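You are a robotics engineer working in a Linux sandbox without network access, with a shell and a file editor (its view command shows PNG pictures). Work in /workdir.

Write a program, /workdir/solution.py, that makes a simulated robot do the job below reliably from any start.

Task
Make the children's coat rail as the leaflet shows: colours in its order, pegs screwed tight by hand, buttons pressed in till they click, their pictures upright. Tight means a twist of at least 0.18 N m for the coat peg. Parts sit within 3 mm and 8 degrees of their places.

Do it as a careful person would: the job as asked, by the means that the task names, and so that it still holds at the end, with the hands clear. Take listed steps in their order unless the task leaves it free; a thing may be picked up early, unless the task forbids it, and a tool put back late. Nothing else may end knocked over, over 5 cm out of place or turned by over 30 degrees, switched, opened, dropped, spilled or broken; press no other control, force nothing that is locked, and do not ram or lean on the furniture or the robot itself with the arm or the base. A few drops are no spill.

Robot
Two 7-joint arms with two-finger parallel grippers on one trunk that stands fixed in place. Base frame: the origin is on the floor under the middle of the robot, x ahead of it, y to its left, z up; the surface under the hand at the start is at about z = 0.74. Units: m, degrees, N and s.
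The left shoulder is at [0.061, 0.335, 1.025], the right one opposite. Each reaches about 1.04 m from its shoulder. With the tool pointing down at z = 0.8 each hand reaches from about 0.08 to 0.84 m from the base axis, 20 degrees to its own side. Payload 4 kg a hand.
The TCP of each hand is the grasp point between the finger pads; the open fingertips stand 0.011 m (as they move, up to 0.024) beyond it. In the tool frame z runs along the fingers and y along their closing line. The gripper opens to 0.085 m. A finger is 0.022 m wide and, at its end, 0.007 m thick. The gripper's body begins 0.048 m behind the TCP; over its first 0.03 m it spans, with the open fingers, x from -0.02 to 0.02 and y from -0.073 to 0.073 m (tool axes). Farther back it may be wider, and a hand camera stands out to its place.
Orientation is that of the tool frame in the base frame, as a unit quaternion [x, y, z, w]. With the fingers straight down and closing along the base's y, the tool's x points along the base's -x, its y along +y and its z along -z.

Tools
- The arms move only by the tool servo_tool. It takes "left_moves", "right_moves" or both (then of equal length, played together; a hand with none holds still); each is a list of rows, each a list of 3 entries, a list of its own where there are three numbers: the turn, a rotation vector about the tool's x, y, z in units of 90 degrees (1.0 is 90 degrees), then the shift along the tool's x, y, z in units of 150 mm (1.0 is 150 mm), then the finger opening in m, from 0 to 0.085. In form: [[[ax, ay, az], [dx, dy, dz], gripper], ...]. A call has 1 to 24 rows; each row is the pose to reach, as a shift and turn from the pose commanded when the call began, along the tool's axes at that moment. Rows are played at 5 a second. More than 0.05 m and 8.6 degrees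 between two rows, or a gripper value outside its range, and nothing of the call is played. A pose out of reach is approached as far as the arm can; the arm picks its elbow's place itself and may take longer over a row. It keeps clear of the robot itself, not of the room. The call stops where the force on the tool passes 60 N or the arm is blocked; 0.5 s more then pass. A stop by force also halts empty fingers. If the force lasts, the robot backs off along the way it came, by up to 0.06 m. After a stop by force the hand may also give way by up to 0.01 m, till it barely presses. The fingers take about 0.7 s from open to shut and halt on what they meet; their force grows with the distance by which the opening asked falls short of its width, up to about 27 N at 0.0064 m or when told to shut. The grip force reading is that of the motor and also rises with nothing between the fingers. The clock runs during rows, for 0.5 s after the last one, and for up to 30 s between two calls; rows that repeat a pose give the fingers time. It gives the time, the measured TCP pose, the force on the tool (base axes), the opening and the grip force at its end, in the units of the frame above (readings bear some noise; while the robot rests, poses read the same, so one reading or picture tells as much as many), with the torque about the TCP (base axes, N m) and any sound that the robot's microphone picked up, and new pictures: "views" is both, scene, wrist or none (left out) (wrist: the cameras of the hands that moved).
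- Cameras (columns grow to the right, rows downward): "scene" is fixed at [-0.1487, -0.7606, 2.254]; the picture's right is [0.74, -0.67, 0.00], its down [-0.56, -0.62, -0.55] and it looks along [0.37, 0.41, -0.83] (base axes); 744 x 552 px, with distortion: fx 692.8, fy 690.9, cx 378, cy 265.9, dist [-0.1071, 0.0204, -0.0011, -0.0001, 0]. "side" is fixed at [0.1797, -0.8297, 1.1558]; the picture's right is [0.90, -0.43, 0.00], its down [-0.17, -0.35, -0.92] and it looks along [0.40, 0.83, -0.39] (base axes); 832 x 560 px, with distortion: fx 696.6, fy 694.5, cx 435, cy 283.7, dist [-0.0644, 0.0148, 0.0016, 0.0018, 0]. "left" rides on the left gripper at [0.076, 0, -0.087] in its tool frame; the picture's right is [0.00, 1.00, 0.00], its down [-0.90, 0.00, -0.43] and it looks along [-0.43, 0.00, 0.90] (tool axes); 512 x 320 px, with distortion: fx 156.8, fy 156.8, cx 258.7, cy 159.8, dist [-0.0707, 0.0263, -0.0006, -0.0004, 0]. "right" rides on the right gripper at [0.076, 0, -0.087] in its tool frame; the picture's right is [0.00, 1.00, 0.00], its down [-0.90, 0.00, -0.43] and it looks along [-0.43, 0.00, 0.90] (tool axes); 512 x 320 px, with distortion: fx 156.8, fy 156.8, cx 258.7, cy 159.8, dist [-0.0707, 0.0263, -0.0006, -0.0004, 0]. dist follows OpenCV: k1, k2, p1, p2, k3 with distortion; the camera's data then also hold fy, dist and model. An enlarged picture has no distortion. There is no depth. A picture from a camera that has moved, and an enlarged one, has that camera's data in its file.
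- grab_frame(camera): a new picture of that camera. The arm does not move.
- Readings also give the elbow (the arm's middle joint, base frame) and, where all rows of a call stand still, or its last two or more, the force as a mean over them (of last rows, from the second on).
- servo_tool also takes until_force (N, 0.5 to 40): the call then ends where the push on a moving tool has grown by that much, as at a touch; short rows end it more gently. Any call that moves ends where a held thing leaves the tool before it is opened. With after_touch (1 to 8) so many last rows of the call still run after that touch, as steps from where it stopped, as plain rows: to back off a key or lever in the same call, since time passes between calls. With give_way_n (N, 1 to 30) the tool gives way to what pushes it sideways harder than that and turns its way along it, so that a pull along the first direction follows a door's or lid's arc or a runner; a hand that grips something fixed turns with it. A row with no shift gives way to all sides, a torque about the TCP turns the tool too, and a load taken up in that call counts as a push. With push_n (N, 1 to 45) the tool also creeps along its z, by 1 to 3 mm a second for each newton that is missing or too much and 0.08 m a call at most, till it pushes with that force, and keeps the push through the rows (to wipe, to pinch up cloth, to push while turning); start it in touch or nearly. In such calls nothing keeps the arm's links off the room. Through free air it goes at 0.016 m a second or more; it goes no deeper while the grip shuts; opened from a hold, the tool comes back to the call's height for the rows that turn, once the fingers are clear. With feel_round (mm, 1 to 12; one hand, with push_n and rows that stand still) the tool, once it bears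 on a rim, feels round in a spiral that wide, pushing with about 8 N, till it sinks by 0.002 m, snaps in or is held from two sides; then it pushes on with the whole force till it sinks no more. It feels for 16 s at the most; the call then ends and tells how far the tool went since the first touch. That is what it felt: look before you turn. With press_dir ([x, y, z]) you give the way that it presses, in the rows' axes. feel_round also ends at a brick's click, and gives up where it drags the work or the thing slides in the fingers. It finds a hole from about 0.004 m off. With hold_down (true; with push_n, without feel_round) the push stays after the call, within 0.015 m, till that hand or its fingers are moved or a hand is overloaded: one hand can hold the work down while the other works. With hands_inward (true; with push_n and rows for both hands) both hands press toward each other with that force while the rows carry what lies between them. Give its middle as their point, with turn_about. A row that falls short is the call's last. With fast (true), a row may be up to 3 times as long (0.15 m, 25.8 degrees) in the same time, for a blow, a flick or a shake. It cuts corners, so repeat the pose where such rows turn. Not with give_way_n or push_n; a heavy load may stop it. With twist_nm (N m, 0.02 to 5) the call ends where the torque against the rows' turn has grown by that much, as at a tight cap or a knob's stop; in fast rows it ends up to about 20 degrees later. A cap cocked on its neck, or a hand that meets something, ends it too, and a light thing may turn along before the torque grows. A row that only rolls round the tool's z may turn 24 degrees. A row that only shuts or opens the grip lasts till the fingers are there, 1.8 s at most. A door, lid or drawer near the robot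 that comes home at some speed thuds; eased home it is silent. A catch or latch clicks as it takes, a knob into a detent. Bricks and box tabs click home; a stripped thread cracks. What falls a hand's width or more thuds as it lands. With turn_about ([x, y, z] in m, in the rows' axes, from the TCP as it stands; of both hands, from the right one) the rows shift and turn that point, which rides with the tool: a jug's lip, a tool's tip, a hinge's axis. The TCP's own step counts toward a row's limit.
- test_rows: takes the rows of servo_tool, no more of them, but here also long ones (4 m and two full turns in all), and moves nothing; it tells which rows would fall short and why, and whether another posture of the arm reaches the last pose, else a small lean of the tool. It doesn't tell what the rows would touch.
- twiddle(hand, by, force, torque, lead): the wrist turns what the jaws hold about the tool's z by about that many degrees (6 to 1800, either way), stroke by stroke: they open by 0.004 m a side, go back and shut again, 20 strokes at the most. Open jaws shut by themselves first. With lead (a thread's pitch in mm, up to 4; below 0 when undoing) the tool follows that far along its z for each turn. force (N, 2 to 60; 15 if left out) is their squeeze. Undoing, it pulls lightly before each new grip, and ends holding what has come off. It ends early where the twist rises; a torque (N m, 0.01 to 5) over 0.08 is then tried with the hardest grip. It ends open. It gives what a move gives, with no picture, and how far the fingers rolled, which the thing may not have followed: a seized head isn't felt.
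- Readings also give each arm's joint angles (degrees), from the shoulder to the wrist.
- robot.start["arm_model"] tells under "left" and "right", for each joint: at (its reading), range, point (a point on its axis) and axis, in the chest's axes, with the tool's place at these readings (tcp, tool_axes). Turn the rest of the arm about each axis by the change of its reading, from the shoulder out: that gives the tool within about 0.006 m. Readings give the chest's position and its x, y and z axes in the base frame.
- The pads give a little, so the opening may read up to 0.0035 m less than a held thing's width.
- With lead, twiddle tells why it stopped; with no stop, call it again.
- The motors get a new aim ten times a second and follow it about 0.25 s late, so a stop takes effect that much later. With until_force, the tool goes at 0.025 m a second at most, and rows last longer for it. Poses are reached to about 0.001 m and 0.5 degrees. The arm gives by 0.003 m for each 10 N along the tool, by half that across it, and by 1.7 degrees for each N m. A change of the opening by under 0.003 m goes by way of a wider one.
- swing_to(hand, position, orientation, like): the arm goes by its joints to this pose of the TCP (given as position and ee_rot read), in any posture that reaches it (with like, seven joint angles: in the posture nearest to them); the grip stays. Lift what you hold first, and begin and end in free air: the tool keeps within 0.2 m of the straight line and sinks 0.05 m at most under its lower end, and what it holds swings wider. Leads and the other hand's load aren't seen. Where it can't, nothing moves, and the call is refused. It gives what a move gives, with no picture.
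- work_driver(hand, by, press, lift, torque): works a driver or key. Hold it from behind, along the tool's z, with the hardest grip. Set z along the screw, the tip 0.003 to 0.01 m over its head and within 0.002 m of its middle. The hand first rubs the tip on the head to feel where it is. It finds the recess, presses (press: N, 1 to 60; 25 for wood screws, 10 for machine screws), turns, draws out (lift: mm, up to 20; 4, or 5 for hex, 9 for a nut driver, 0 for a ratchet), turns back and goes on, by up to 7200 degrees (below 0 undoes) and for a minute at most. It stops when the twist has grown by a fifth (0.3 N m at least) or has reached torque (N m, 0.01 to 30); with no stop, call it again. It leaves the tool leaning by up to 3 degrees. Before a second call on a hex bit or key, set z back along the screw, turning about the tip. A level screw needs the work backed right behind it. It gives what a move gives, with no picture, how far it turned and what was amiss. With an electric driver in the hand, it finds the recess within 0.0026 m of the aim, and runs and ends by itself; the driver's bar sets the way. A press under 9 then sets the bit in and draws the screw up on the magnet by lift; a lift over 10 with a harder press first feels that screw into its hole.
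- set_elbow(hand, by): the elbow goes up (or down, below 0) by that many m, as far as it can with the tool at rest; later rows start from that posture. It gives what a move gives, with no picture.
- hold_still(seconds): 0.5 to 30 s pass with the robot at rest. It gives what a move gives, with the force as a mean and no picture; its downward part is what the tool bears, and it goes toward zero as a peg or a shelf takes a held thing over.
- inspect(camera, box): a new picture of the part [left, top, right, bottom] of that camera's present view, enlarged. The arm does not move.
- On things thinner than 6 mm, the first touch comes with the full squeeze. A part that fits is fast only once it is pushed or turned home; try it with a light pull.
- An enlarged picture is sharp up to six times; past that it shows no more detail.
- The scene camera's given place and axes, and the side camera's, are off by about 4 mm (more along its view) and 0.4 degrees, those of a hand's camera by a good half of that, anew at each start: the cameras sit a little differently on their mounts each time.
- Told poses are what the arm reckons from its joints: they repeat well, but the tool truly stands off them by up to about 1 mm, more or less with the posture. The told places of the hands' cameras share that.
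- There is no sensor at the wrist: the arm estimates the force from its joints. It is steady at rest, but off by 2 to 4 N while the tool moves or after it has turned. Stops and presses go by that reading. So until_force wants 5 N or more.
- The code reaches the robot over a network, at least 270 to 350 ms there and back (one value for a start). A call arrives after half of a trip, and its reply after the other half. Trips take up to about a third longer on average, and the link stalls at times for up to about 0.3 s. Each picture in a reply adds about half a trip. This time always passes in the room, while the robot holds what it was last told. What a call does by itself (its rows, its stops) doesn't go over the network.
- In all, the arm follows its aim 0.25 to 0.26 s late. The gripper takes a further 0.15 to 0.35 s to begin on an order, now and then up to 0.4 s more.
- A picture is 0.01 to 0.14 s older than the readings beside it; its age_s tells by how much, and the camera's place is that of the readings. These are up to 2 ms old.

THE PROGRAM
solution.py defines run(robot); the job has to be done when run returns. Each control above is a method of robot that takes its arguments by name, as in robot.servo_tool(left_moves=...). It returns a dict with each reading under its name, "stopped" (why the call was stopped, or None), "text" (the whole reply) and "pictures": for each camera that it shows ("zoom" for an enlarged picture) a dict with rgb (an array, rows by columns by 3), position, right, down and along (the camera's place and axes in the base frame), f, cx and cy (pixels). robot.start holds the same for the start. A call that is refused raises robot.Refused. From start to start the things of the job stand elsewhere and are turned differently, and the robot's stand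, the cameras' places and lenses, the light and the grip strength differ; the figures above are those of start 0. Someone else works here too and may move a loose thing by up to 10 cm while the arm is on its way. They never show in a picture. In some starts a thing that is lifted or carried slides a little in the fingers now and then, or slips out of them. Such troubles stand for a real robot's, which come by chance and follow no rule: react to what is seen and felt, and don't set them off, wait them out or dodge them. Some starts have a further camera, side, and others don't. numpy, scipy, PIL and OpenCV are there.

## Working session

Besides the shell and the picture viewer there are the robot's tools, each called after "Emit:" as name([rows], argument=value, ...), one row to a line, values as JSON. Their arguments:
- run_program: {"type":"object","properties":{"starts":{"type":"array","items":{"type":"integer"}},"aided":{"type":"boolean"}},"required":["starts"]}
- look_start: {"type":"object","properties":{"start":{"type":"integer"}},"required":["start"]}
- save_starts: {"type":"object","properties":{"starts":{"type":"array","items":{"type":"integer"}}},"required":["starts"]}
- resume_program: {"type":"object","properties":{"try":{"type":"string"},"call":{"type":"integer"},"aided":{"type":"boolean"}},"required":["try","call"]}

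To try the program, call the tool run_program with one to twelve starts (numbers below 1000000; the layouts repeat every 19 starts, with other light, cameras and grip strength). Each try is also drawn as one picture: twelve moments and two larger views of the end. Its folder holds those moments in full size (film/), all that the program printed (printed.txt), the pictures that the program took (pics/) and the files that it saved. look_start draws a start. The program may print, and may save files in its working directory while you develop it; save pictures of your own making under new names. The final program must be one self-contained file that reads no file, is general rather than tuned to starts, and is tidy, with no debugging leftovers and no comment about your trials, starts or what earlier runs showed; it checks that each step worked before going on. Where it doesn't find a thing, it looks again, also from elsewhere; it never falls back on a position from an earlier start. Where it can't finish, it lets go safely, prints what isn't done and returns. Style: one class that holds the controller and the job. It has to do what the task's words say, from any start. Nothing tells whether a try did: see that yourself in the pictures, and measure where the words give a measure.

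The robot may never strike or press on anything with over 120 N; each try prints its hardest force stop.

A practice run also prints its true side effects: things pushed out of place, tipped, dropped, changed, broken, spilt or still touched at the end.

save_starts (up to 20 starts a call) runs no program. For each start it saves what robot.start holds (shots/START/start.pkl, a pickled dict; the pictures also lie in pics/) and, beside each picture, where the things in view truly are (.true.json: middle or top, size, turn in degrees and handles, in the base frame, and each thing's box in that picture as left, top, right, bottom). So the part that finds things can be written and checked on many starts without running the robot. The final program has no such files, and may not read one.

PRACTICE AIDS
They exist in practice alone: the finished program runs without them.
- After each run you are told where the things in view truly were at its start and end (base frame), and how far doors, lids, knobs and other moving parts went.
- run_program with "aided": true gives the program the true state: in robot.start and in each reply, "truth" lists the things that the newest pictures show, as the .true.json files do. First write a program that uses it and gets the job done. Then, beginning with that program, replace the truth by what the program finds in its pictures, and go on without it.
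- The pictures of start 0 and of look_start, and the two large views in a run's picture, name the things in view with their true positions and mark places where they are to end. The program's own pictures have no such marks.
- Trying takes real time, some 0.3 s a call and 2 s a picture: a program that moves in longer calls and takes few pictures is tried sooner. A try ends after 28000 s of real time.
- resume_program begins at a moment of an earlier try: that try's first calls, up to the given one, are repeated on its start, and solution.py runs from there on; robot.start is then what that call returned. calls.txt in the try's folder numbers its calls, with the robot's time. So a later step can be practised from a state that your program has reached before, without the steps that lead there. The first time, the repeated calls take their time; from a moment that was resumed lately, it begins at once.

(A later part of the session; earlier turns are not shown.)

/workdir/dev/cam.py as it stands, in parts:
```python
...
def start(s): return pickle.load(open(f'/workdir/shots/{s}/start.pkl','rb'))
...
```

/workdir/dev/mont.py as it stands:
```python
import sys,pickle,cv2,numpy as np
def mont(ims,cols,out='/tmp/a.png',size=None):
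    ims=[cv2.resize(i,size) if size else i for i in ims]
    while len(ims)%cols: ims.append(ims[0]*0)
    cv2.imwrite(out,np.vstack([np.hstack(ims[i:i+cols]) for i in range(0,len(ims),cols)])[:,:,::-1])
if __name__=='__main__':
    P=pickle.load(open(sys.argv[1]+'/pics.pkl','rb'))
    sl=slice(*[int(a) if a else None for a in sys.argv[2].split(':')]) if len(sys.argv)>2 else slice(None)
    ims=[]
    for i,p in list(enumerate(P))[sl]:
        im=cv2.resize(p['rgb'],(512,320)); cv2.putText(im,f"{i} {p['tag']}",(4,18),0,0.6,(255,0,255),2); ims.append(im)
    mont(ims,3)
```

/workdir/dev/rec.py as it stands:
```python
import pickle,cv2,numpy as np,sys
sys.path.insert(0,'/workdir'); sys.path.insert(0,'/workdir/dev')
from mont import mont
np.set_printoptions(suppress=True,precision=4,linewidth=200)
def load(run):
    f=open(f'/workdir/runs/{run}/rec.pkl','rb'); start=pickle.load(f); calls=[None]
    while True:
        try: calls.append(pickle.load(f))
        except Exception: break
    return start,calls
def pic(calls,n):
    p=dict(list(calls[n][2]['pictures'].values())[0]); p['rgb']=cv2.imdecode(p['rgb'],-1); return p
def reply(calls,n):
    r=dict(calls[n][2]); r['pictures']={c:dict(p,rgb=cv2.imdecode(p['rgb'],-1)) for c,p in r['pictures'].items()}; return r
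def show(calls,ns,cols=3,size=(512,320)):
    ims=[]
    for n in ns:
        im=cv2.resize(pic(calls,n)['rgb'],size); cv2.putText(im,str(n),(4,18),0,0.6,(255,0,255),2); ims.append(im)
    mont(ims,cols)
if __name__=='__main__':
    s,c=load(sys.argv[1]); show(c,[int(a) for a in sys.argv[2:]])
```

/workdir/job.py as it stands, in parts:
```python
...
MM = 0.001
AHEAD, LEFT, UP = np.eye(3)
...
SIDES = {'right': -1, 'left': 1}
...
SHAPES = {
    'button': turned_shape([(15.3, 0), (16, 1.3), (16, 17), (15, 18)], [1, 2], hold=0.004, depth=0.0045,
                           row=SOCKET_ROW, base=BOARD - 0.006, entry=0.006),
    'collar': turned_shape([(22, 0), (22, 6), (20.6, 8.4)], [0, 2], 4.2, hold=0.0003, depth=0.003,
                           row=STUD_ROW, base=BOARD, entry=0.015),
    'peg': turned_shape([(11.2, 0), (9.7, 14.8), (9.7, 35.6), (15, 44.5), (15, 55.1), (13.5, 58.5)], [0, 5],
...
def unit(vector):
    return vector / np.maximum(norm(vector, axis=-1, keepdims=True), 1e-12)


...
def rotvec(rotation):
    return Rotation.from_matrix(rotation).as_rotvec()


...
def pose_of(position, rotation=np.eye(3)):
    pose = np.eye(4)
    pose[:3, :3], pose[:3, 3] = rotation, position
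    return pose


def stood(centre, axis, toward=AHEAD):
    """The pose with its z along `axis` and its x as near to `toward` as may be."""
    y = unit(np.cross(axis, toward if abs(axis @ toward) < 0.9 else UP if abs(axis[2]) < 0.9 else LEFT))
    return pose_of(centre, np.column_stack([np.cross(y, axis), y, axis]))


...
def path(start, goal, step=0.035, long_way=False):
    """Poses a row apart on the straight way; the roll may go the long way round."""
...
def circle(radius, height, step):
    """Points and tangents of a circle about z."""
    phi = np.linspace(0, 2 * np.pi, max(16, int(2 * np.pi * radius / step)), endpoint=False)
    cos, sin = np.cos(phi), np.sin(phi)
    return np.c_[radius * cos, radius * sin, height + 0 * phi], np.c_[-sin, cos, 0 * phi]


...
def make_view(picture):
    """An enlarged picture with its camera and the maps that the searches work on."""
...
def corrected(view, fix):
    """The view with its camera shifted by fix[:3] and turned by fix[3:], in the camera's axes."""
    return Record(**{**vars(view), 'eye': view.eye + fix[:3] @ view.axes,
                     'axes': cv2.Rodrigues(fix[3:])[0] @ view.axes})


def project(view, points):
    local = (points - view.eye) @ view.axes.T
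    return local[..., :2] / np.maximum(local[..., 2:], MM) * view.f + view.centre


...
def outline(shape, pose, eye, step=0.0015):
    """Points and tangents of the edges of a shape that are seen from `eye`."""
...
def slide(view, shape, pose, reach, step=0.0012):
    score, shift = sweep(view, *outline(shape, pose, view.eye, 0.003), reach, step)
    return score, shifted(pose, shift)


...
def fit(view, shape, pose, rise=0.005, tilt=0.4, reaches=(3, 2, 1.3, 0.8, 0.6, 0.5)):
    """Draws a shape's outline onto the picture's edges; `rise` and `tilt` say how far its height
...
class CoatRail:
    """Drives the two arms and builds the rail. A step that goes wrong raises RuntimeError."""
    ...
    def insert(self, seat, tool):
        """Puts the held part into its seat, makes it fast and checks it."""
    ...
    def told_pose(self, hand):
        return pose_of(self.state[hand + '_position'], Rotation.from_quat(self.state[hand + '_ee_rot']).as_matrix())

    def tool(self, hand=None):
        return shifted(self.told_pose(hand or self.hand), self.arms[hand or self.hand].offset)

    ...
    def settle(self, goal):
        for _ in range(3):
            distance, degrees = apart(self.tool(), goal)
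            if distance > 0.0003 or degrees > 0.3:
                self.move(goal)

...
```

```bash
cd /workdir && grep -v "  fit \|examine_dowel" runs/010_start9/log.txt | sed -n '/=== MOUNT button 0/,$p' | cut -c1-210 | head -40
```

```text
 145   185.9 === MOUNT button 0
 145   185.9 search left <function CoatRail.choose.<locals>.<lambda> at 0x7f96b20ffce0> -> None  cpu0.0
 145   185.9 plan_pick left [red button <[ 635.4 -325.6  759. ] z[-0.  0.  1.] b25.0>] <[591.9 210.1 769. ] z[0. 0. 1.] b0.2> -> {hand=right tool=<[ 635.4 -325.6  782. ] z[ 0. -0. -1.] b135.0> direct=False cost
 149   216.2 examine right (button) red [ 0.6354 -0.3256  0.759 ] [red button <[ 634.3 -326.3  759. ] z[-0.  0.  1.] b25.0>] -> [red button <[ 634.3 -326.3  759. ] z[-0.  0.  1.] b25.0>] cpu0.1
 152   221.5 settle right <[ 634.3 -326.3  812. ] z[ 0. -0. -1.] b135.0> -> None <[ 634.3 -325.8  812.1] z[-0. -0. -1.] b134.5> cpu0.0
 153   221.5 examine right (button) red [ 0.6343 -0.3263  0.759 ] [red button <[ 634.4 -326.4  759. ] z[-0.  0.  1.] b25.0>] -> [red button <[ 634.4 -326.4  759. ] z[-0.  0.  1.] b25.0>] cpu0.1
 156   225.1 settle right <[ 634.4 -326.4  812. ] z[ 0. -0. -1.] b135.0> -> None <[ 635.2 -327.   812.1] z[ 0.  0. -1.] b135.0> cpu0.0
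 156   225.1 close_in right [red button <[ 634.4 -326.4  759. ] z[-0.  0.  1.] b25.0>] {hand=right tool=<[ 635.4 -325.6  782. ] z[ 0. -0. -1.] b135.0> direct=False cost=10.0333} -> True cpu0.2
 160   230.8 measure_grip right -> None <[-0.8  1.4 23.4] z[-0.  0. -1.] b110.0> cpu0.1
 164   237.2 measure_grip right -> None <[-0.9  1.4 22.8] z[ 0.  0. -1.] b110.0> cpu0.1
 165   241.3 lower right 0.0270 -> False <[ 387.  -120.   772.2] z[ 0.  0. -1.] b135.0> (1.6000,0.7000,4.9000) cpu0.0
 167   244.8 set_down right -> None cpu0.2
 167   244.8 plan_pick right [red button <[ 388.7 -119.6  749.4] z[-0. -0.  1.] b25.0>] <[591.9 210.1 769. ] z[0. 0. 1.] b0.2> -> {hand=left tool=<[ 388.7 -119.7  772.4] z[ 0.  0. -1.] b-120.0> direct=True cost
 172   251.5 examine left (button) red [ 0.3887 -0.1196  0.7494] [red button <[ 387.7 -119.2  749. ] z[-0. -0.  1.] b26.0>] -> [red button <[ 387.7 -119.2  749. ] z[-0. -0.  1.] b26.0>] cpu0.0
 175   256.9 settle left <[ 387.7 -119.2  802. ] z[ 0.  0. -1.] b-119.0> -> None <[ 387.2 -119.3  801.1] z[ 0.01  0.   -1.  ] b-119.0> cpu0.0
 176   256.9 examine left (button) red [ 0.3877 -0.1192  0.749 ] [red button <[ 387.7 -119.2  749. ] z[-0. -0.  1.] b26.0>] -> None cpu0.1
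 179   259.0 examine left (button,collar) red [ 0.3922 -0.2174  0.756 ] -> [red button <[ 392.5 -216.7  749. ] z[-0.  0.  1.] b29.0>] cpu0.1
 180   259.0 close_in RAISED it is not where it was
 180   259.0 mount RAISED it is not where it was
 181   262.7 recover left -> None cpu0.0
 181   262.7 === MOUNT button 0
 181   262.7 search left <function CoatRail.choose.<locals>.<lambda> at 0x7f96b20ffba0> -> None 
      [yellow button <[ 471.7 -259.4  759. ] z[-0.  0.  1.] b-106.0>]
      [None dowel <[ 483.1 -265.9  755. ] z[0. 0. 1.] b0.0>]
      [red collar <[378.7 169.3 744.2] z[0. 0. 1.] b0.0>]
      [green collar <[414.1  40.1 744.2] z[-0. -0.  1.] b0.0>]
      [blue collar <[447.5 304.7 751.7] z[-0.35  0.01  0.94] b-0.0>]
      [green button <[ 594.8 -250.6  759. ] z[-0.  0.  1.] b10.0>]
      [purple button <[ 563.7 -403.1  749. ] z[-0.  0.  1.] b-52.0>]
      [None peg <[663.1  -5.6 779.3] z[-0. -0.  1.] b0.0>]
      [None peg <[657.4 101.2 779.3] z[-0. -0.  1.] b0.0>]
      [None peg <[656.6 -85.4 779.3] z[-0. -0.  1.] b0.0>]
      [None dowel <[693.3 -34.3 755. ] z[ 0. -0.  1.] b0.0>]
      [blue button <[ 743.  -254.3  759. ] z[-0. -0.  1.] b-119.0>]
      [None dowel <[ 694.  -175.9  755. ] z[-0.  0.  1.] b0.0>]
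      [None peg <[ 671.6 -152.7  779.2] z[-0.  0.  1.] b-0.0>]
      [None dowel <[ 693.7 -105.7  755. ] z[-0.  0.  1.] b-0.0>]
      [None peg <[653.9 235.5 779.2] z[0. 0. 1.] b-0.0>]
      [None dowel <[685.8 180.  755. ] z[0. 0. 1.] b-0.0>]
      [None dowel <[693.7 243.2 755. ] z[-0. -0.  1.] b0.0>]
```

```bash
cd /workdir && python3 - <<'E'
import sys; sys.path.insert(0,'dev')
from rec import *
s,c=load('010_start4')
for n in (462,463):
    r=c[n][2]; print(len(c[n][1]['right_moves']), r['right_position'], r['left_position'], [l[:260] for l in r['text'].split('\n') if not l.startswith(('left_','right_','chest','time','truth'))])
s,c=load('010_start9')
for n in range(180,len(c)):
    r=c[n][2]
    x=[l[:200] for l in r['text'].split('\n') if not l.startswith(('left','right','chest','time','truth','picture','inspect'))]
    if c[n][0]=='servo_tool' and x and not r['stopped']: print(n,list(c[n][1]),r['right_position'], r['left_position'],x)
E
```

```text
12 [0.4091, 0.2173, 0.8685] [0.3548, 0.3356, 0.9778] ['right hand out of reach, approached as far as the arm can: row 11 (row 11: the arm would meet the other arm; short by 0.004 m and 0.0 degrees)', "right joints allow a turn about the tool's z of: [300.0, -110.0]"]
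2 [0.4089, 0.2173, 0.8684] [0.3548, 0.3356, 0.9778] ['right hand out of reach, approached as far as the arm can: row 1 (row 1: the arm would meet the other arm; short by 0.018 m and 1.0 degrees)', "right joints allow a turn about the tool's z of: [300.0, -110.0]"]
247 ['left_moves', 'push_n'] [0.3597, -0.3272, 0.9786] [0.5908, 0.1217, 0.7908] ['heard: snap']
```

```bash
cd /workdir && grep -v "  fit \|examine_dowel" runs/010_start0/log.txt | sed -n '/=== MOUNT button 3/,$p' | cut -c1-230 | head -34
```

```text
 241   327.0 === MOUNT button 3
 241   327.0 search right <function CoatRail.choose.<locals>.<lambda> at 0x7f6ae526bf60> -> None  cpu0.0
 241   327.0 plan_pick right [blue button <[ 661.6 -280.1  759. ] z[-0.  0.  1.] b-145.0>] <[ 590.5 -102.   769. ] z[0. 0. 1.] b-0.0> -> {hand=right tool=<[ 661.6 -280.1  782. ] z[ 0. -0. -1.] b-45.0> direct=True cost=1.3668} cpu0
 246   333.6 examine right (button) blue [ 0.6616 -0.2801  0.759 ] [blue button <[ 660.3 -279.9  759. ] z[ 0. -0.  1.] b-145.0>] -> [blue button <[ 660.3 -279.9  759. ] z[ 0. -0.  1.] b-145.0>] cpu0.0
 249   339.8 settle right <[ 660.3 -279.9  812. ] z[-0.  0. -1.] b-45.0> -> None <[ 659.7 -279.5  811.7] z[-0.  0. -1.] b-45.2> cpu0.0
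 250   339.8 examine right (button) blue [ 0.6603 -0.2799  0.759 ] [blue button <[ 660.7 -279.8  759. ] z[ 0. -0.  1.] b-145.0>] -> [blue button <[ 660.7 -279.8  759. ] z[ 0. -0.  1.] b-145.0>] cpu0.1
 253   343.6 settle right <[ 660.7 -279.8  812. ] z[-0.  0. -1.] b-45.0> -> None <[ 659.9 -280.5  811.7] z[-0.  0. -1.] b-44.7> cpu0.0
 253   343.6 close_in right [blue button <[ 660.7 -279.8  759. ] z[ 0. -0.  1.] b-145.0>] {hand=right tool=<[ 661.6 -280.1  782. ] z[ 0. -0. -1.] b-45.0> direct=True cost=1.3668} -> True cpu0.1
 257   349.6 measure_grip right -> None <[-0.3  0.7 23.5] z[ 0.  0. -1.] b100.8> cpu0.1
 261   358.2 measure_seat right button <[ 590.5 -102.   769. ] z[0. 0. 1.] b-0.0> -> <[ 590.8 -101.8  769. ] z[0. 0. 1.] b-0.0> cpu0.0
 262   358.2 measure_grip right -> None <[ 0.8 -0.8 22.7] z[-0.09 -0.03 -1.  ] b97.9> cpu0.0
 265   363.1 settle right <[ 592.  -100.3  801.7] z[-0.01 -0.1  -1.  ] b97.9> -> None <[ 591.5 -100.5  801.5] z[-0.02 -0.1  -0.99] b98.0> cpu0.0
 266   363.1 measure_grip right -> None <[ 1.9 -2.  22.3] z[-0.02 -0.09 -1.  ] b94.1> cpu0.1
 269   367.1 settle right <[ 594.8 -102.9  801. ] z[-0.09 -0.03 -1.  ] b94.0> -> None <[ 595.2 -102.6  800.7] z[-0.08 -0.03 -1.  ] b94.0> cpu0.0
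 270   367.1    * servo_tool stopped in row 7 (right hand): the force on the tool changed by as much as was asked; the commanded pose now lies on the row's line, as far along as the tool got None None [ 32.  55.  19.  68. -17.  64
 270   369.5 lower right 0.0127 -> True <[ 595.1 -102.4  793.4] z[-0.08 -0.03 -1.  ] b94.0> (-0.3000,-0.9000,3.6000) cpu0.0
 271   369.5    * servo_tool None snap None [ 32.  55.  18.  69. -17.  63.  82.] [ 0.5942 -0.1033  0.7909] 0.0317
 271   371.3 press_home right [blue button <[ 660.7 -279.8  759. ] z[ 0. -0.  1.] b-145.0>] <[ 594.8 -102.9  791. ] z[-0.09 -0.03 -1.  ] b94.0> -> True <[ 594.1 -102.5  791.5] z[-0.07 -0.03 -1.  ] b93.9> snap cpu0.0
 274   376.1 check_seated right [blue button <[ 590.6 -102.   769. ] z[0. 0. 1.] b-0.0>] <[ 590.8 -101.8  769. ] z[0. 0. 1.] b-0.0> -> None cpu0.0
 274   376.1 mount right button 3 -> None cpu1.3
 274   376.1 === MOUNT button 4
 274   376.1 search right <function CoatRail.choose.<locals>.<lambda> at 0x7f6afae03c40> -> None  cpu0.0
 274   376.1 plan_pick right [purple button <[ 475.6 -434.6  754.1] z[-0.1   0.36 -0.93] b2.6>] <[ 590.4 -190.   769. ] z[0. 0. 1.] b-0.0> -> None cpu0.1
 276   380.6    * swing_to None None None [ -8.   4.  -8. 116.   1.  61. 135.] [ 0.3602 -0.3303  0.9803] 0.0851
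 277   383.6    * swing_to None None None [ -8.   4.  -8. 116.   1.  61. 135.] [ 0.3602 -0.3302  0.9804] 0.0851
 277   384.7 make_way right [purple button <[ 475.6 -434.6  754.1] z[-0.1   0.36 -0.93] b2.6>] <[ 590.4 -190.   769. ] z[0. 0. 1.] b-0.0> -> None cpu0.0
 277   384.7 plan_pick right [purple button <[ 475.6 -434.6  754.1] z[-0.1   0.36 -0.93] b2.6>] <[ 590.4 -190.   769. ] z[0. 0. 1.] b-0.0> -> None cpu0.1
 278   384.7    * swing_to None None None [ -8.   4.  -8. 116.   1.  61. 135.] [ 0.3602 -0.3302  0.9804] 0.0851
 279   385.9    * swing_to None None None [ -8.   4.  -8. 116.   1.  61. 135.] [ 0.3602 -0.3302  0.9804] 0.0851
 279   386.9 make_way right [purple button <[ 475.6 -434.6  754.1] z[-0.1   0.36 -0.93] b2.6>] <[ 590.4 -190.   769. ] z[0. 0. 1.] b-0.0> -> None cpu0.0
 279   386.9 plan_pick right [purple button <[ 475.6 -434.6  754.1] z[-0.1   0.36 -0.93] b2.6>] <[ 590.4 -190.   769. ] z[0. 0. 1.] b-0.0> -> None cpu0.2
 280   386.9    * swing_to None None None [ -8.   4.  -8. 116.   1.  61. 135.] [ 0.3602 -0.3302  0.9804] 0.0851
 281   388.1    * swing_to None None None [ -8.   4.  -8. 116.   1.  61. 135.] [ 0.3602 -0.3302  0.9804] 0.0851
 281   389.2 make_way right [purple button <[ 475.6 -434.6  754.1] z[-0.1   0.36 -0.93] b2.6>] <[ 590.4 -190.   769. ] z[0. 0. 1.] b-0.0> -> None cpu0.0
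```

```bash
cd /workdir && grep -v "  fit \|examine_dowel\|^      \[" runs/010_start9/log.txt | sed -n '/ 181 /,$p' | cut -c1-250 | head -22; python3 - <<'E'
import sys; sys.path.insert(0,'dev')
from rec import *
s,c=load('010_start9')
for n in range(182,200):
    r=c[n][2]
    x=[l[:230] for l in r['text'].split('\n') if 'reach' in l]
    if c[n][0]!='inspect': print(n,c[n][0],r['right_position'], r['left_position'],np.round(r['left_joint angles']),x)
E
```

```text
 181   262.7 recover left -> None cpu0.0
 181   262.7 === MOUNT button 0
 181   262.7 search left <function CoatRail.choose.<locals>.<lambda> at 0x7f96b20ffba0> -> None 
 181   262.7 plan_pick left [red button <[ 392.5 -216.7  749. ] z[-0.  0.  1.] b29.0>] <[591.9 210.1 769. ] z[0. 0. 1.] b0.2> -> {hand=left tool=<[ 392.5 -216.7  772. ] z[ 0. -0. -1.] b-105.0> direct=True cost=0.4528} cpu0.3
 184   264.4 examine left (button) red [ 0.3925 -0.2167  0.749 ] [red button <[ 392.  -216.1  749. ] z[ 0. -0.  1.] b29.0>] -> [red button <[ 392.  -216.1  749. ] z[ 0. -0.  1.] b29.0>] cpu0.1
 185   266.8 settle RAISED the hand did not get through: it fell short
 185   266.8 close_in RAISED the hand did not get through: it fell short
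 185   266.8 mount RAISED the hand did not get through: it fell short
 185   266.8 recover left -> None cpu0.0
 185   266.8 === MOUNT button 0
 185   266.8 search left <function CoatRail.choose.<locals>.<lambda> at 0x7f96b20ffba0> -> None 
 185   266.8 plan_pick left [red button <[ 392.  -216.1  749. ] z[ 0. -0.  1.] b29.0>] <[591.9 210.1 769. ] z[0. 0. 1.] b0.2> -> {hand=left tool=<[ 392.  -216.1  772. ] z[-0.  0. -1.] b-105.0> direct=True cost=0.4407} cpu0.2
 188   268.1 examine left (button) red [ 0.392  -0.2161  0.749 ] [red button <[ 392.2 -216.3  749. ] z[-0. -0.  1.] b29.0>] -> [red button <[ 392.2 -216.3  749. ] z[-0. -0.  1.] b29.0>] cpu0.1
 189   270.4 settle RAISED the hand did not get through: it fell short
 189   270.4 close_in RAISED the hand did not get through: it fell short
 189   270.4 mount RAISED the hand did not get through: it fell short
 189   270.4 recover left -> None cpu0.0
 189   270.4 === MOUNT button 0
 189   270.4 search left <function CoatRail.choose.<locals>.<lambda> at 0x7f96b20ffba0> -> None 
 189   270.4 plan_pick left [red button <[ 392.2 -216.3  749. ] z[-0. -0.  1.] b29.0>] <[591.9 210.1 769. ] z[0. 0. 1.] b0.2> -> {hand=left tool=<[ 392.2 -216.3  772. ] z[ 0.  0. -1.] b-105.0> direct=True cost=0.4447} cpu0.3
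 192   271.7 examine left (button) red [ 0.3922 -0.2163  0.749 ] [red button <[ 392.2 -216.3  749. ] z[ 0. -0.  1.] b29.0>] -> [red button <[ 392.2 -216.3  749. ] z[ 0. -0.  1.] b29.0>] cpu0.1
 193   274.0 settle RAISED the hand did not get through: it fell short
182 servo_tool [0.3622, -0.336, 0.9787] [0.3929, -0.2096, 0.8813] [ 51.  50. -14.  61.  10.  66.  41.] []
185 servo_tool [0.3623, -0.338, 0.9756] [0.3973, -0.2124, 0.8757] [ 52.  51. -14.  60.  11.  66.  40.] ['left hand out of reach, approached as far as the arm can: row 2 (row 2: the arm would meet the other arm; short by 0.006 m and 0.0 degrees)']
186 servo_tool [0.3623, -0.338, 0.9757] [0.3974, -0.2124, 0.8758] [ 52.  51. -14.  60.  11.  66.  40.] ['left hand out of reach, approached as far as the arm can: row 1 (row 1: the arm would meet the other arm; short by 0.009 m and 4.0 degrees)']
189 servo_tool [0.3623, -0.338, 0.9757] [0.3974, -0.2124, 0.8758] [ 52.  51. -14.  60.  11.  66.  40.] ['left hand out of reach, approached as far as the arm can: row 1 (row 1: the arm would meet the other arm; short by 0.019 m and 1.0 degrees)']
190 servo_tool [0.3623, -0.338, 0.9757] [0.3974, -0.2124, 0.8758] [ 52.  51. -14.  60.  11.  66.  40.] ['left hand out of reach, approached as far as the arm can: row 1 (row 1: the arm would meet the other arm; short by 0.009 m and 4.0 degrees)']
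193 servo_tool [0.3623, -0.338, 0.9757] [0.3974, -0.2124, 0.8758] [ 52.  51. -14.  60.  11.  66.  40.] ['left hand out of reach, approached as far as the arm can: row 1 (row 1: the arm would meet the other arm; short by 0.019 m and 1.0 degrees)']
194 servo_tool [0.3593, -0.3269, 0.9792] [0.3617, 0.3143, 1.0081] [ -4.   4. -13. 110.   7.  69. 124.] []
195 servo_tool [0.3591, -0.3272, 0.9792] [0.3602, 0.3312, 0.9791] [ -9.   4.  -9. 116.   1.  60. 134.] []
196 servo_tool [0.4723, -0.2559, 0.8917] [0.36, 0.3315, 0.9792] [ -9.   4.  -9. 116.   1.  60. 134.] []
```

```bash
cd /workdir && grep -B3 "examine .*purple button" runs/010_start0/log.txt | cut -c1-200 | head -30; python3 dev/rec.py 010_start0 257 262 266 274 246 250
```

```text
  88   119.8 examine right (button,collar) blue [ 0.6565 -0.2797  0.756 ] -> [blue button <[ 661.6 -280.1  759. ] z[-0.  0.  1.] b-145.0>] cpu0.1
  89   119.8    fit 2 (0.4444,button,<[ 475.5 -435.4  752.4] z[ 0.04 -0.21  0.98] b0.1>)
  89   119.8    fit 74 (0.5638,button,<[ 475.6 -434.7  754. ] z[ 0.1  -0.36  0.93] b2.6>)
  89   119.8 examine right (button,collar) purple [ 0.4749 -0.4341  0.756 ] -> [purple button <[ 475.6 -434.6  754.1] z[-0.1   0.36 -0.93] b2.6>] cpu0.2
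```

View /tmp/a.png

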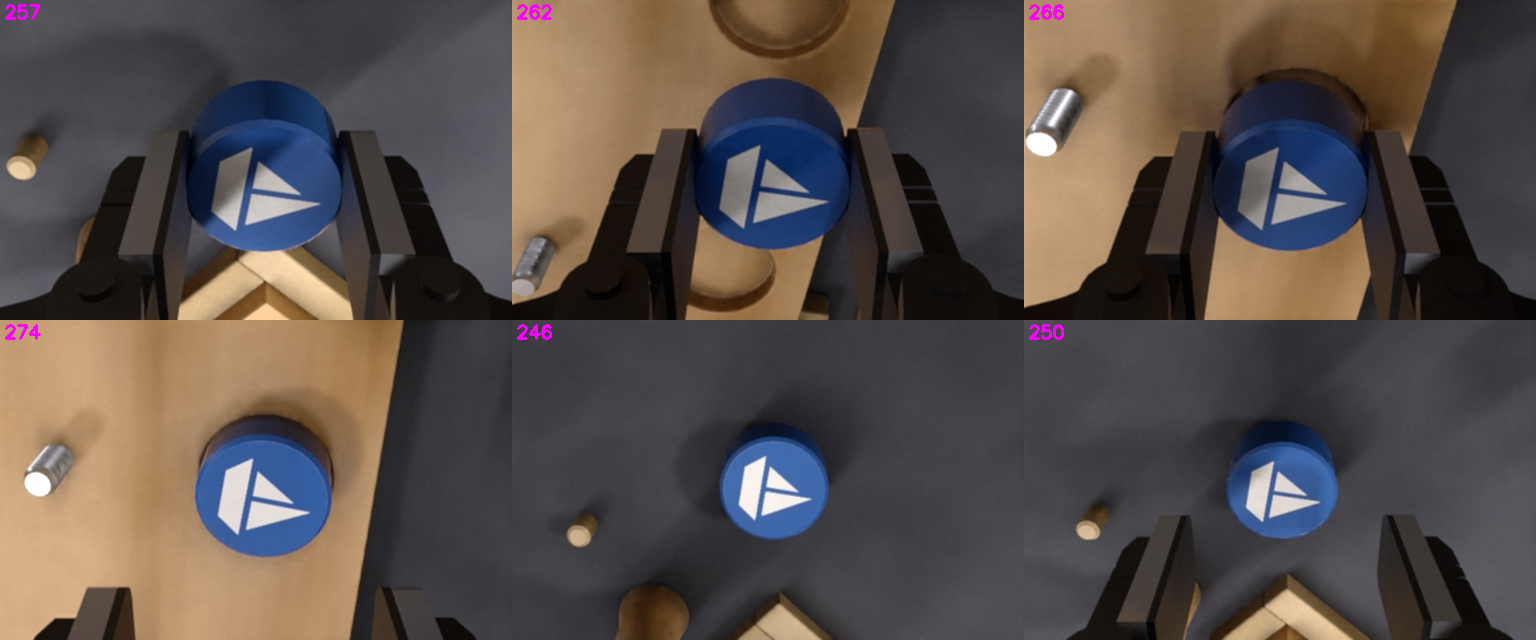

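```bash
cd /workdir && cat >> dev/rec.py <<'E'
def ctl(run,n):
    """controller state as of the last checkpoint at or before call n"""
    import glob,re,job
    ks=sorted(int(re.findall(r'ck_(\d+)',f)[0]) for f in glob.glob(f'/workdir/runs/{run}/ck_*.pkl'))
    k=max([k for k in ks if k<=n] or [ks[0]])
    j=job.CoatRail.__new__(job.CoatRail); vars(j).update(pickle.load(open(f'/workdir/runs/{run}/ck_{k}.pkl','rb'))); return j
def at(run,calls,start,n):
    """(controller, view) at picture call n"""
    import job
    j=ctl(run,n); j.state=dict(start)
    for m in range(1,n+1): j.state.update({k:v for k,v in calls[m][2].items() if k!='pictures'})
    j.hand=calls[n][1]['camera']; p=pic(calls,n); v=job.make_view(p); arm=j.arms[j.hand]; v.eye+=arm.offset
    v=job.corrected(v,arm.camera_fix); v.rgb=p['rgb']; return j,v
def draw(v,items,text='',k=1.5):
    import job
    im=cv2.resize(v.rgb,None,fx=k,fy=k,interpolation=cv2.INTER_CUBIC)
    for (kind,pose),col in zip(items,[(255,0,0),(0,255,0),(255,255,0),(0,255,255)]):
        for p in (job.project(v,job.outline(job.SHAPES[kind],pose,v.eye,.001)[0])+.5)*k-.5: cv2.circle(im,(int(round(p[0])),int(round(p[1]))),0,col,1)
    cv2.putText(im,text,(4,18),0,0.55,(255,0,255),2); return im
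E
python3 - <<'E'
import sys; sys.path.insert(0,'dev')
from rec import *; from job import *
run='010_start0'; s,c=load(run); ims=[]
G={257:([-.3,.7,23.5],[0,0,-1]),262:([.8,-.8,22.7],[-.09,-.03,-1]),266:([1.9,-2,22.3],[-.02,-.09,-1])}
for n in G:
    j,v=at(run,c,s,n); T=j.tool()
    a=T@stood(np.array(G[n][0])*MM,unit(np.array(G[n][1],float))); b=T@stood(np.array(G[257][0])*MM,-UP)
    ims.append(draw(v,[('button',a)],str(n),2)[100:560,250:780]); ims.append(draw(v,[('button',b)],str(n),2)[100:560,250:780])
    print(n,c[n][1],[ (t['name'],t['centre'],t['yaw'],t['tilt']) for t in c[n][2].get('truth',[]) if 'boat' in t['name']] if isinstance(c[n][2].get('truth'),list) else type(c[n][2].get('truth')), T[:3,3], pic(c,n)['f'],pic(c,n)['cx'],pic(c,n)['cy'], pic(c,n).get('age_s'))
mont(ims[::2]+ims[1::2],3)
E
```

```text
257 {'camera': 'right', 'box': [193, 144, 324, 226]} [('blue boat button', [0.662, -0.281, 0.784], 125.0, 0)] [ 0.6607 -0.2798  0.8073] 598.9 256.5 61.0 0.117
262 {'camera': 'right', 'box': [194, 145, 325, 226]} [('blue boat button', [0.595, -0.129, 0.795], -89.0, 0)] [ 0.5947 -0.1293  0.8177] 598.6 252.5 59.0 0.117
266 {'camera': 'right', 'box': [192, 144, 324, 226]} [('blue boat button', [0.591, -0.102, 0.779], -92.0, 6)] [ 0.5915 -0.1005  0.8015] 594.1 258.5 61.8 0.115
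```

View /tmp/a.png

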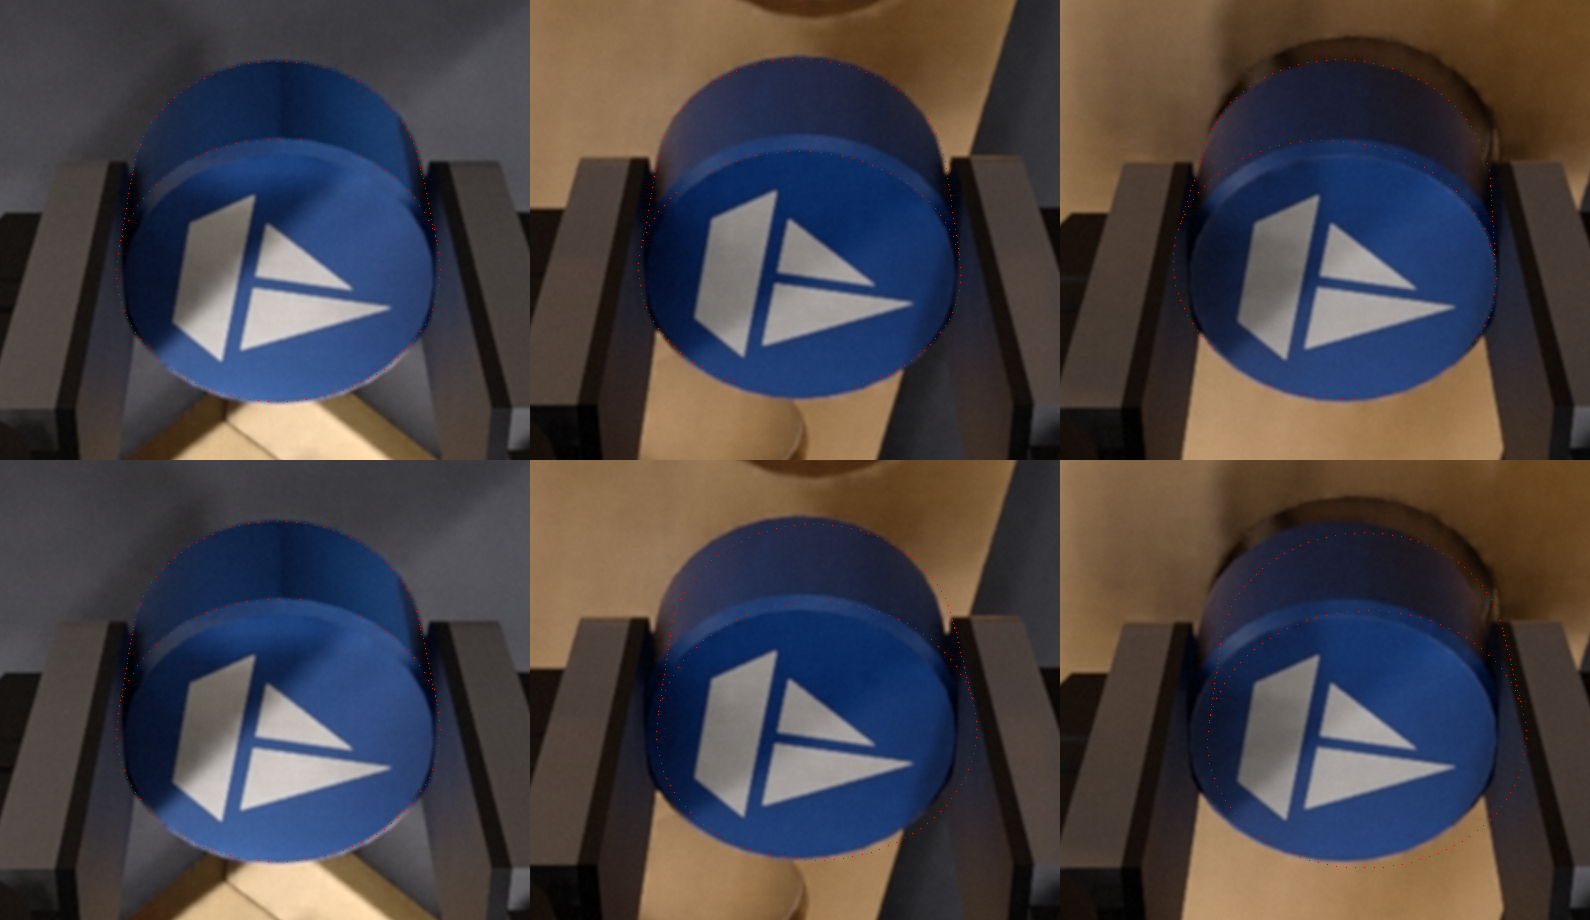

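```bash
cd /workdir && python3 - <<'E'
import sys; sys.path.insert(0,'dev')
from rec import *; from job import *
run='010_start0'; s,c=load(run)
j=ctl(run,250); j.state=dict(s)
print([k for k in c[250][2]], {k:v for k,v in pic(c,250).items() if k!='rgb'})
cmd=None
def d(a,b): 
    x=inv(a)@b; return (b[:3,3]-a[:3,3])*1000, np.degrees(rotvec(b[:3,:3]@a[:3,:3].T))
for n in range(1,275):
    name,k,r=c[n]; j.state.update({a:b for a,b in r.items() if a!='pictures'})
    if name=='swing_to' and k['hand']=='right': cmd=pose_of(k['position'],Rotation.from_quat(k['orientation']).as_matrix())
    if name=='servo_tool' and 'right_moves' in k:
        a,b,g=k['right_moves'][-1]; step=pose_of(np.array(b)*.15,Rotation.from_rotvec(np.array(a)*np.pi/2).as_matrix()); cmd=cmd@step
        if r['stopped']: cmd=j.told_pose('right')
        if n>238: print(n,'move',len(k['right_moves']),(step[:3,3]*1000).round(1),'read-cmd',*[x.round(2) for x in d(cmd,j.told_pose('right'))],r['stopped'] and 'STOP')
    if name=='inspect' and k['camera']=='right' and (n>238 or n%9==0):
        p=pic(c,n); T=pose_of(p['position'],np.transpose([p['right'],p['down'],p['along']]))@inv(j.arms['right'].camera)
        print(n,'   pic-cmd',*[x.round(2) for x in d(cmd,T)],'  pic-read',*[x.round(2) for x in d(j.told_pose('right'),T)])
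E
```

```text
['stopped', 'text', '3.18 times; it has an f, cx and cy of its own', 'truth', 'pictures'] {'position': array([ 0.7119, -0.3339,  0.8992]), 'right': array([-0.7103, -0.7039, -0.0002]), 'down': array([-0.635 ,  0.6408,  0.4314]), 'along': array([-0.3035,  0.3065, -0.9022]), 'f': 498.6, 'cx': 256.4, 'cy': 132.7, 'age_s': 0.108}
27    pic-cmd [-3.17  0.52 -0.71] [-0.01 -0.16  0.03]   pic-read [-3.37  0.2  -0.02] [-0.03 -0.21  0.03]
72    pic-cmd [ 0.15 -0.48 -0.79] [ 0.3  -0.34 -0.16]   pic-read [ 0.24 -0.52  0.7 ] [ 0.04 -0.39 -0.06]
81    pic-cmd [-0.42 -0.04 -2.03] [ 0.21 -0.5  -0.03]   pic-read [ 0.2  -0.21 -0.46] [-0.06  0.16  0.04]
90    pic-cmd [-0.   -0.47 -1.27] [ 0.12 -0.36 -0.22]   pic-read [-0.18 -0.6  -0.25] [ 0.05 -0.07 -0.05]
144    pic-cmd [ 0.81 -0.64 -1.68] [ 0.09 -0.51 -0.03]   pic-read [-0.27 -1.17  0.24] [ 0.13 -0.05  0.02]
216    pic-cmd [-1.12 -1.5  -8.82] [ 0.46 -0.44 -0.44]   pic-read [-0.25 -1.   -0.8 ] [-0.19 -0.01 -0.21]
239 move 1 [ 0. -0.  0.] read-cmd [ 0.7  -0.17 -4.19] [ 0.1  -0.33  0.09] None
240 move 5 [  0.   0. -60.] read-cmd [ 0.25  0.13 -7.43] [ 0.1  -0.33  0.09] None
241    pic-cmd [-0.47 -1.53 -7.92] [ 0.16 -0.32  0.05]   pic-read [-0.72 -1.66 -0.49] [ 0.06  0.02 -0.04]
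242 move 24 [-260.7  -90.9  -42.9] read-cmd [-0.66 -0.33 -8.09] [ 0.22 -0.63 -0.3 ] None
243    pic-cmd [-3.48  1.21 -8.45] [ 0.03 -0.66 -0.21]   pic-read [-2.81  1.53 -0.36] [-0.19 -0.02  0.09]
244    pic-cmd [-3.49  1.28 -8.36] [ 0.04 -0.67 -0.18]   pic-read [-2.83  1.61 -0.27] [-0.18 -0.04  0.12]
245    pic-cmd [-3.48  1.29 -8.26] [ 0.04 -0.68 -0.18]   pic-read [-2.82  1.62 -0.17] [-0.18 -0.04  0.12]
246    pic-cmd [-3.49  1.29 -8.36] [ 0.04 -0.67 -0.18]   pic-read [-2.83  1.62 -0.27] [-0.18 -0.04  0.12]
247 move 4 [-0.8  0.1 79.4] read-cmd [ 0.03  0.45 -8.12] [ 0.26 -0.53  0.03] None
248 move 1 [ 0.5  0.2 -0. ] read-cmd [ 0.53  0.13 -8.44] [ 0.31 -0.42 -0.15] None
249 move 1 [-0.6  0.1 -0.3] read-cmd [-0.06  0.6  -8.76] [ 0.35 -0.32 -0.33] None
250    pic-cmd [-2.54  2.12 -8.88] [ 0.28 -0.42 -0.38]   pic-read [-2.48  1.52 -0.12] [-0.07 -0.1  -0.06]
251 move 1 [ 0.9 -0.4 -0.3] read-cmd [-0.09 -0.19 -8.88] [ 0.39 -0.21  0.01] None
252 move 1 [-0.5 -0.6 -0.1] read-cmd [ 0.49  0.23 -8.5 ] [ 0.16 -0.48 -0.17] None
253 move 1 [-0.1  0.7  0.4] read-cmd [-0.24 -0.45 -8.82] [ 0.2  -0.38  0.16] None
254 move 8 [ 0.1 -1.  29.7] read-cmd [ 0.33  0.17 -9.14] [ 0.25 -0.27 -0.02] None
255 move 1 [-0.  0.  0.] read-cmd [ 0.33  0.17 -8.84] [ 0.25 -0.27 -0.02] None
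256 move 4 [ -0.   0. -25.] read-cmd [-0.08 -0.43 -8.54] [ 0.25 -0.27 -0.02] None
257    pic-cmd [-2.7   0.97 -8.91] [ 0.15 -0.41 -0.08]   pic-read [-2.62  1.4  -0.37] [-0.09 -0.14 -0.07]
258 move 3 [ -0.1   0.  -45.3] read-cmd [-0.3  -0.03 -8.2 ] [ 0.2  -0.38 -0.02] None
259 move 21 [-152.6  -58.9    0.3] read-cmd [-0.13 -0.27 -8.27] [ 0.22 -0.54 -0.26] None
260 move 2 [ 0.3 -0.2 33.9] read-cmd [ 0.01 -0.01 -9.11] [ 0.06 -0.56  0.07] None
261    pic-cmd [-0.52 -1.75 -8.78] [ 0.31 -0.7  -0.04]   pic-read [-0.52 -1.74  0.33] [ 0.25 -0.15 -0.11]
262    pic-cmd [-0.49 -1.66 -8.57] [ 0.3  -0.71 -0.03]   pic-read [-0.5  -1.65  0.54] [ 0.25 -0.16 -0.11]
263 move 2 [29.   2.9 16. ] read-cmd [ 0.65 -0.16 -7.97] [ 0.34 -0.75  0.12] None
264 move 1 [ 0.3 -0.5  1.1] read-cmd [ 0.78  0.58 -8.54] [ 0.2  -0.56  0.15] None
265 move 1 [-0.8 -0.2 -0.5] read-cmd [ 0.29  0.41 -8.71] [ 0.05 -0.37  0.19] None
266    pic-cmd [-1.11 -1.23 -8.65] [ 0.13 -0.4   0.11]   pic-read [-1.4  -1.64  0.06] [ 0.08 -0.03 -0.08]
267 move 2 [-2.8  2.9  0.6] read-cmd [ 0.41  0.52 -8.22] [-0.05 -0.51  0.11] None
268 move 1 [-0.1 -0.1  0.5] read-cmd [ 0.03 -0.38 -8.45] [ 0.17 -0.31  0.02] None
269 move 1 [ 0.9  0.4 -0.3] read-cmd [ 0.44 -0.09 -8.78] [ 0.07 -0.45 -0.05] None
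270 move 7 [ 0.3  1.1 12.6] read-cmd [0. 0. 0.] [0. 0. 0.] STOP
271 move 5 [ 0.  0. -0.] read-cmd [-1.  -0.1 -1.9] [ 0.18 -0.48 -0.  ] None
272 move 1 [0. 0. 0.] read-cmd [-1.3 -0.1 -1.8] [ 0.2  -0.96  0.17] None
273 move 5 [ -1.4  -4.2 -62.6] read-cmd [-0.86 -0.52 -8.48] [-0.07  0.08  0.25] None
274    pic-cmd [-2.14 -2.07 -8.36] [-0.08 -0.06  0.17]   pic-read [-1.28 -1.55  0.12] [-0.01 -0.15 -0.08]
```

```bash
cd /workdir && cat > /tmp/t.py <<'E'
import sys; sys.path.insert(0,'dev')
from rec import *; from job import *
for run in ('010_start0','010_start4','010_start9'):
  s,c=load(run)
  for hand in SIDES:
    st=dict(s); A=[];B=[];rot=[];fresh=True;Y=[]
    for n in range(1,len(c)):
        name,k,r=c[n]; st.update({a:b for a,b in r.items() if a!='pictures'})
        if name!='inspect': fresh=True
        elif k['camera']==hand and fresh:
            fresh=False; p=list(r['pictures'].values())[0]
            R=Rotation.from_quat(st[hand+'_ee_rot']).as_matrix()
            A.append(np.hstack([R,np.eye(3)])); B.append(p['position']-np.array(st[hand+'_position'])); rot.append(R.T@np.transpose([p['right'],p['down'],p['along']])); Y.append(n)
    A=np.array(A);B=np.array(B)
    x=np.linalg.lstsq(np.vstack([A.reshape(-1,6),[[0,0,0,0,0,.05]]]),np.r_[B.ravel(),0],rcond=None)[0]; res=(B-A@x)*1000
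    rv=np.degrees([rotvec(r@rot[0].T) for r in rot])
    p=s['pictures'][hand]; R=Rotation.from_quat(s[hand+'_ee_rot']).as_matrix()
    print(run,hand,len(B),'mount',(x[:3]*1000).round(2),'base',(x[3:]*1000).round(2),'res sd',res.std(0).round(2),'max',abs(res).max(0).round(1),'rot sd',rv.std(0).round(2),'start',(R.T@(p['position']-np.array(s[hand+'_position']))*1000).round(1))
E
python3 /tmp/t.py
```

```text
010_start0 right 35 mount [ 75.77  -0.03 -87.26] base [-1.59  0.14  0.84] res sd [0.26 0.3  0.33] max [0.9 0.7 0.8] rot sd [0.1  0.14 0.07] start [ 77.6   0.1 -88.2]
010_start0 left 17 mount [ 75.61  -0.1  -87.37] base [ 0.61 -0.32 -0.18] res sd [0.16 0.25 0.34] max [0.4 0.6 0.8] rot sd [0.07 0.06 0.05] start [ 74.9  -0.4 -87.2]
010_start4 right 49 mount [ 75.7    0.06 -87.78] base [ 1.24 -1.24  0.42] res sd [0.35 0.29 0.36] max [1.2 0.8 0.8] rot sd [0.09 0.1  0.05] start [ 74.7  -1.  -88.3]
010_start4 left 39 mount [ 75.68  -0.13 -86.37] base [-0.42  0.94  0.81] res sd [0.28 0.35 0.32] max [0.8 1.  0.8] rot sd [0.08 0.1  0.07] start [ 75.9   0.7 -87.3]
010_start9 right 39 mount [ 75.73  -0.   -87.54] base [0.15 1.19 0.33] res sd [0.27 0.25 0.31] max [0.9 0.8 0.8] rot sd [0.09 0.1  0.06] start [ 75.6   1.5 -87.9]
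010_start9 left 26 mount [ 75.76  -0.02 -88.71] base [-0.41 -0.4  -1.47] res sd [0.32 0.27 0.26] max [0.8 0.6 0.8] rot sd [0.07 0.13 0.07] start [ 75.9  -0.6 -86.9]
```

```bash
cd /workdir && cat > /tmp/t.py <<'E'
import sys; sys.path.insert(0,'dev')
from rec import *; from job import *
M=[];P=[]
for n in range(19):
    s=pickle.load(open(f'shots/{n}/start.pkl','rb'))
    for hand in SIDES:
        p=s['pictures'][hand]; R=Rotation.from_quat(s[hand+'_ee_rot']).as_matrix()
        M.append(R.T@np.transpose([p['right'],p['down'],p['along']])); P.append(R.T@(p['position']-np.array(s[hand+'_position'])))
m=Rotation.from_matrix(M).mean().as_matrix(); print(m, np.degrees(np.arcsin(m[0,2])), np.degrees([rotvec(a@m.T) for a in M]).std(0), np.mean(P,0)*1000,np.std(P,0)*1000)
a=np.radians(25.55)
CAM=pose_of([.0757,0,-.0873],np.transpose([[0,1,0],[-np.cos(a),0,-np.sin(a)],[-np.sin(a),0,np.cos(a)]]))
for run in ('010_start0','010_start4'):
  s,c=load(run)
  for hand in SIDES:
    cmd=None; out=[]
    for n in range(1,len(c)):
        name,k,r=c[n]
        if name in('swing_to','set_elbow','twiddle') and k['hand']==hand: cmd=None
        if name=='servo_tool' and hand+'_moves' in k and cmd is not None:
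            a,b,g=k[hand+'_moves'][-1]; cmd=cmd@pose_of(np.array(b)*.15,Rotation.from_rotvec(np.array(a)*np.pi/2).as_matrix())
            if r['stopped'] or 'push_n' in k or 'out of reach' in r['text']: cmd=None
        if name=='inspect' and k['camera']==hand:
            p=list(r['pictures'].values())[0]; T=pose_of(p['position'],np.transpose([p['right'],p['down'],p['along']]))@inv(CAM)
            if cmd is not None and c[n-1][0]!='inspect': out.append((norm(cmd[:3,3]-last[:3,3])*1000,*((T-cmd)[:3,3]*1000),np.degrees(norm(rotvec(T[:3,:3]@cmd[:3,:3].T)))))
            cmd=last=T
    out=np.array(out)
    for lo,hi in ((0,3),(3,45),(45,110),(110,999)):
        o=out[(out[:,0]>=lo)&(out[:,0]<hi)]
        if len(o): print(run,hand,(lo,hi),len(o),'mean',o[:,1:].mean(0).round(2),'sd',o[:,1:].std(0).round(2),'max',abs(o[:,1:]).max(0).round(2))
E
python3 /tmp/t.py
```

```text
[[ 0.0001 -0.9027 -0.4303]
 [ 1.     -0.0002  0.0005]
 [-0.0005 -0.4303  0.9027]] -25.486060958358262 [0.0479 0.0547 0.061 ] [ 75.7576   0.0181 -87.5739] [0.7293 0.9558 0.4912]
010_start0 right (3, 45) 7 mean [-0.19 -0.21 -0.27  0.32] sd [0.44 0.64 0.26 0.08] max [0.73 1.18 0.59 0.4 ]
010_start0 right (45, 110) 9 mean [0.08 0.24 0.01 0.26] sd [0.3  0.52 0.42 0.09] max [0.58 0.77 0.73 0.4 ]
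010_start0 right (110, 999) 15 mean [-0.08 -0.13 -0.34  0.27] sd [0.5  0.51 0.63 0.13] max [0.73 1.85 1.56 0.49]
010_start0 left (3, 45) 2 mean [ 0.14 -0.42 -0.1   0.53] sd [0.27 0.25 0.14 0.01] max [0.41 0.67 0.24 0.54]
010_start0 left (45, 110) 4 mean [-0.11 -0.18 -0.16  0.34] sd [0.39 0.46 0.36 0.08] max [0.49 0.73 0.55 0.45]
010_start0 left (110, 999) 9 mean [-0.01  0.1   0.15  0.25] sd [0.25 0.67 0.71 0.12] max [0.45 1.28 1.12 0.47]
010_start4 right (3, 45) 13 mean [-0.16  0.13  0.11  0.28] sd [0.24 0.34 0.33 0.1 ] max [0.53 0.77 0.61 0.48]
010_start4 right (45, 110) 10 mean [0.07 0.09 0.08 0.29] sd [0.36 0.58 0.36 0.11] max [0.82 0.97 0.8  0.51]
010_start4 right (110, 999) 19 mean [-0.04 -0.06 -0.17  0.3 ] sd [0.68 0.59 0.69 0.11] max [1.9  1.24 1.44 0.57]
010_start4 left (3, 45) 12 mean [-0.15  0.07 -0.08  0.4 ] sd [0.23 0.42 0.44 0.12] max [0.46 0.74 0.7  0.54]
010_start4 left (45, 110) 7 mean [ 0.25 -0.04  0.21  0.43] sd [0.45 0.29 0.42 0.08] max [0.8  0.52 0.7  0.57]
010_start4 left (110, 999) 16 mean [-0.   -0.16  0.11  0.3 ] sd [0.51 0.76 0.94 0.1 ] max [1.25 2.   2.19 0.51]
```

```bash
cd /workdir
python3 - <<'E'
import sys; sys.path.insert(0,'dev')
from rec import *; from job import *
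run='010_start0'; s,c=load(run); ims=[]
j,v=at(run,c,s,89)
sh=SHAPES['button']
for ax,p in (([0.1,-0.36,0.93],[475.6,-434.7,754]),([0.08,-0.99,0.0],[475.6,-434,756])):
    pose=stood(np.array(p)*MM,unit(np.array(ax))); pose=slide(v,sh,pose,.01)[1]; sc,pose=fit(v,sh,pose); print(sc,pose[:3,2:].T)
    ims.append(draw(v,[('button',pose)],f'{sc:.2f}',2.5)[150:650,350:900])
ims.append(cv2.resize(np.dstack([v.colours['purple']*255]*3),None,fx=2.5,fy=2.5)[150:650,350:900])
mont(ims,3)
E
```

```text
0.5709303785461596 [[ 0.106  -0.364   0.9254]
 [ 0.4756 -0.4346  0.754 ]]
0.5549085288567709 [[ 0.097  -0.9848  0.144 ]
 [ 0.4755 -0.4352  0.7537]]
```

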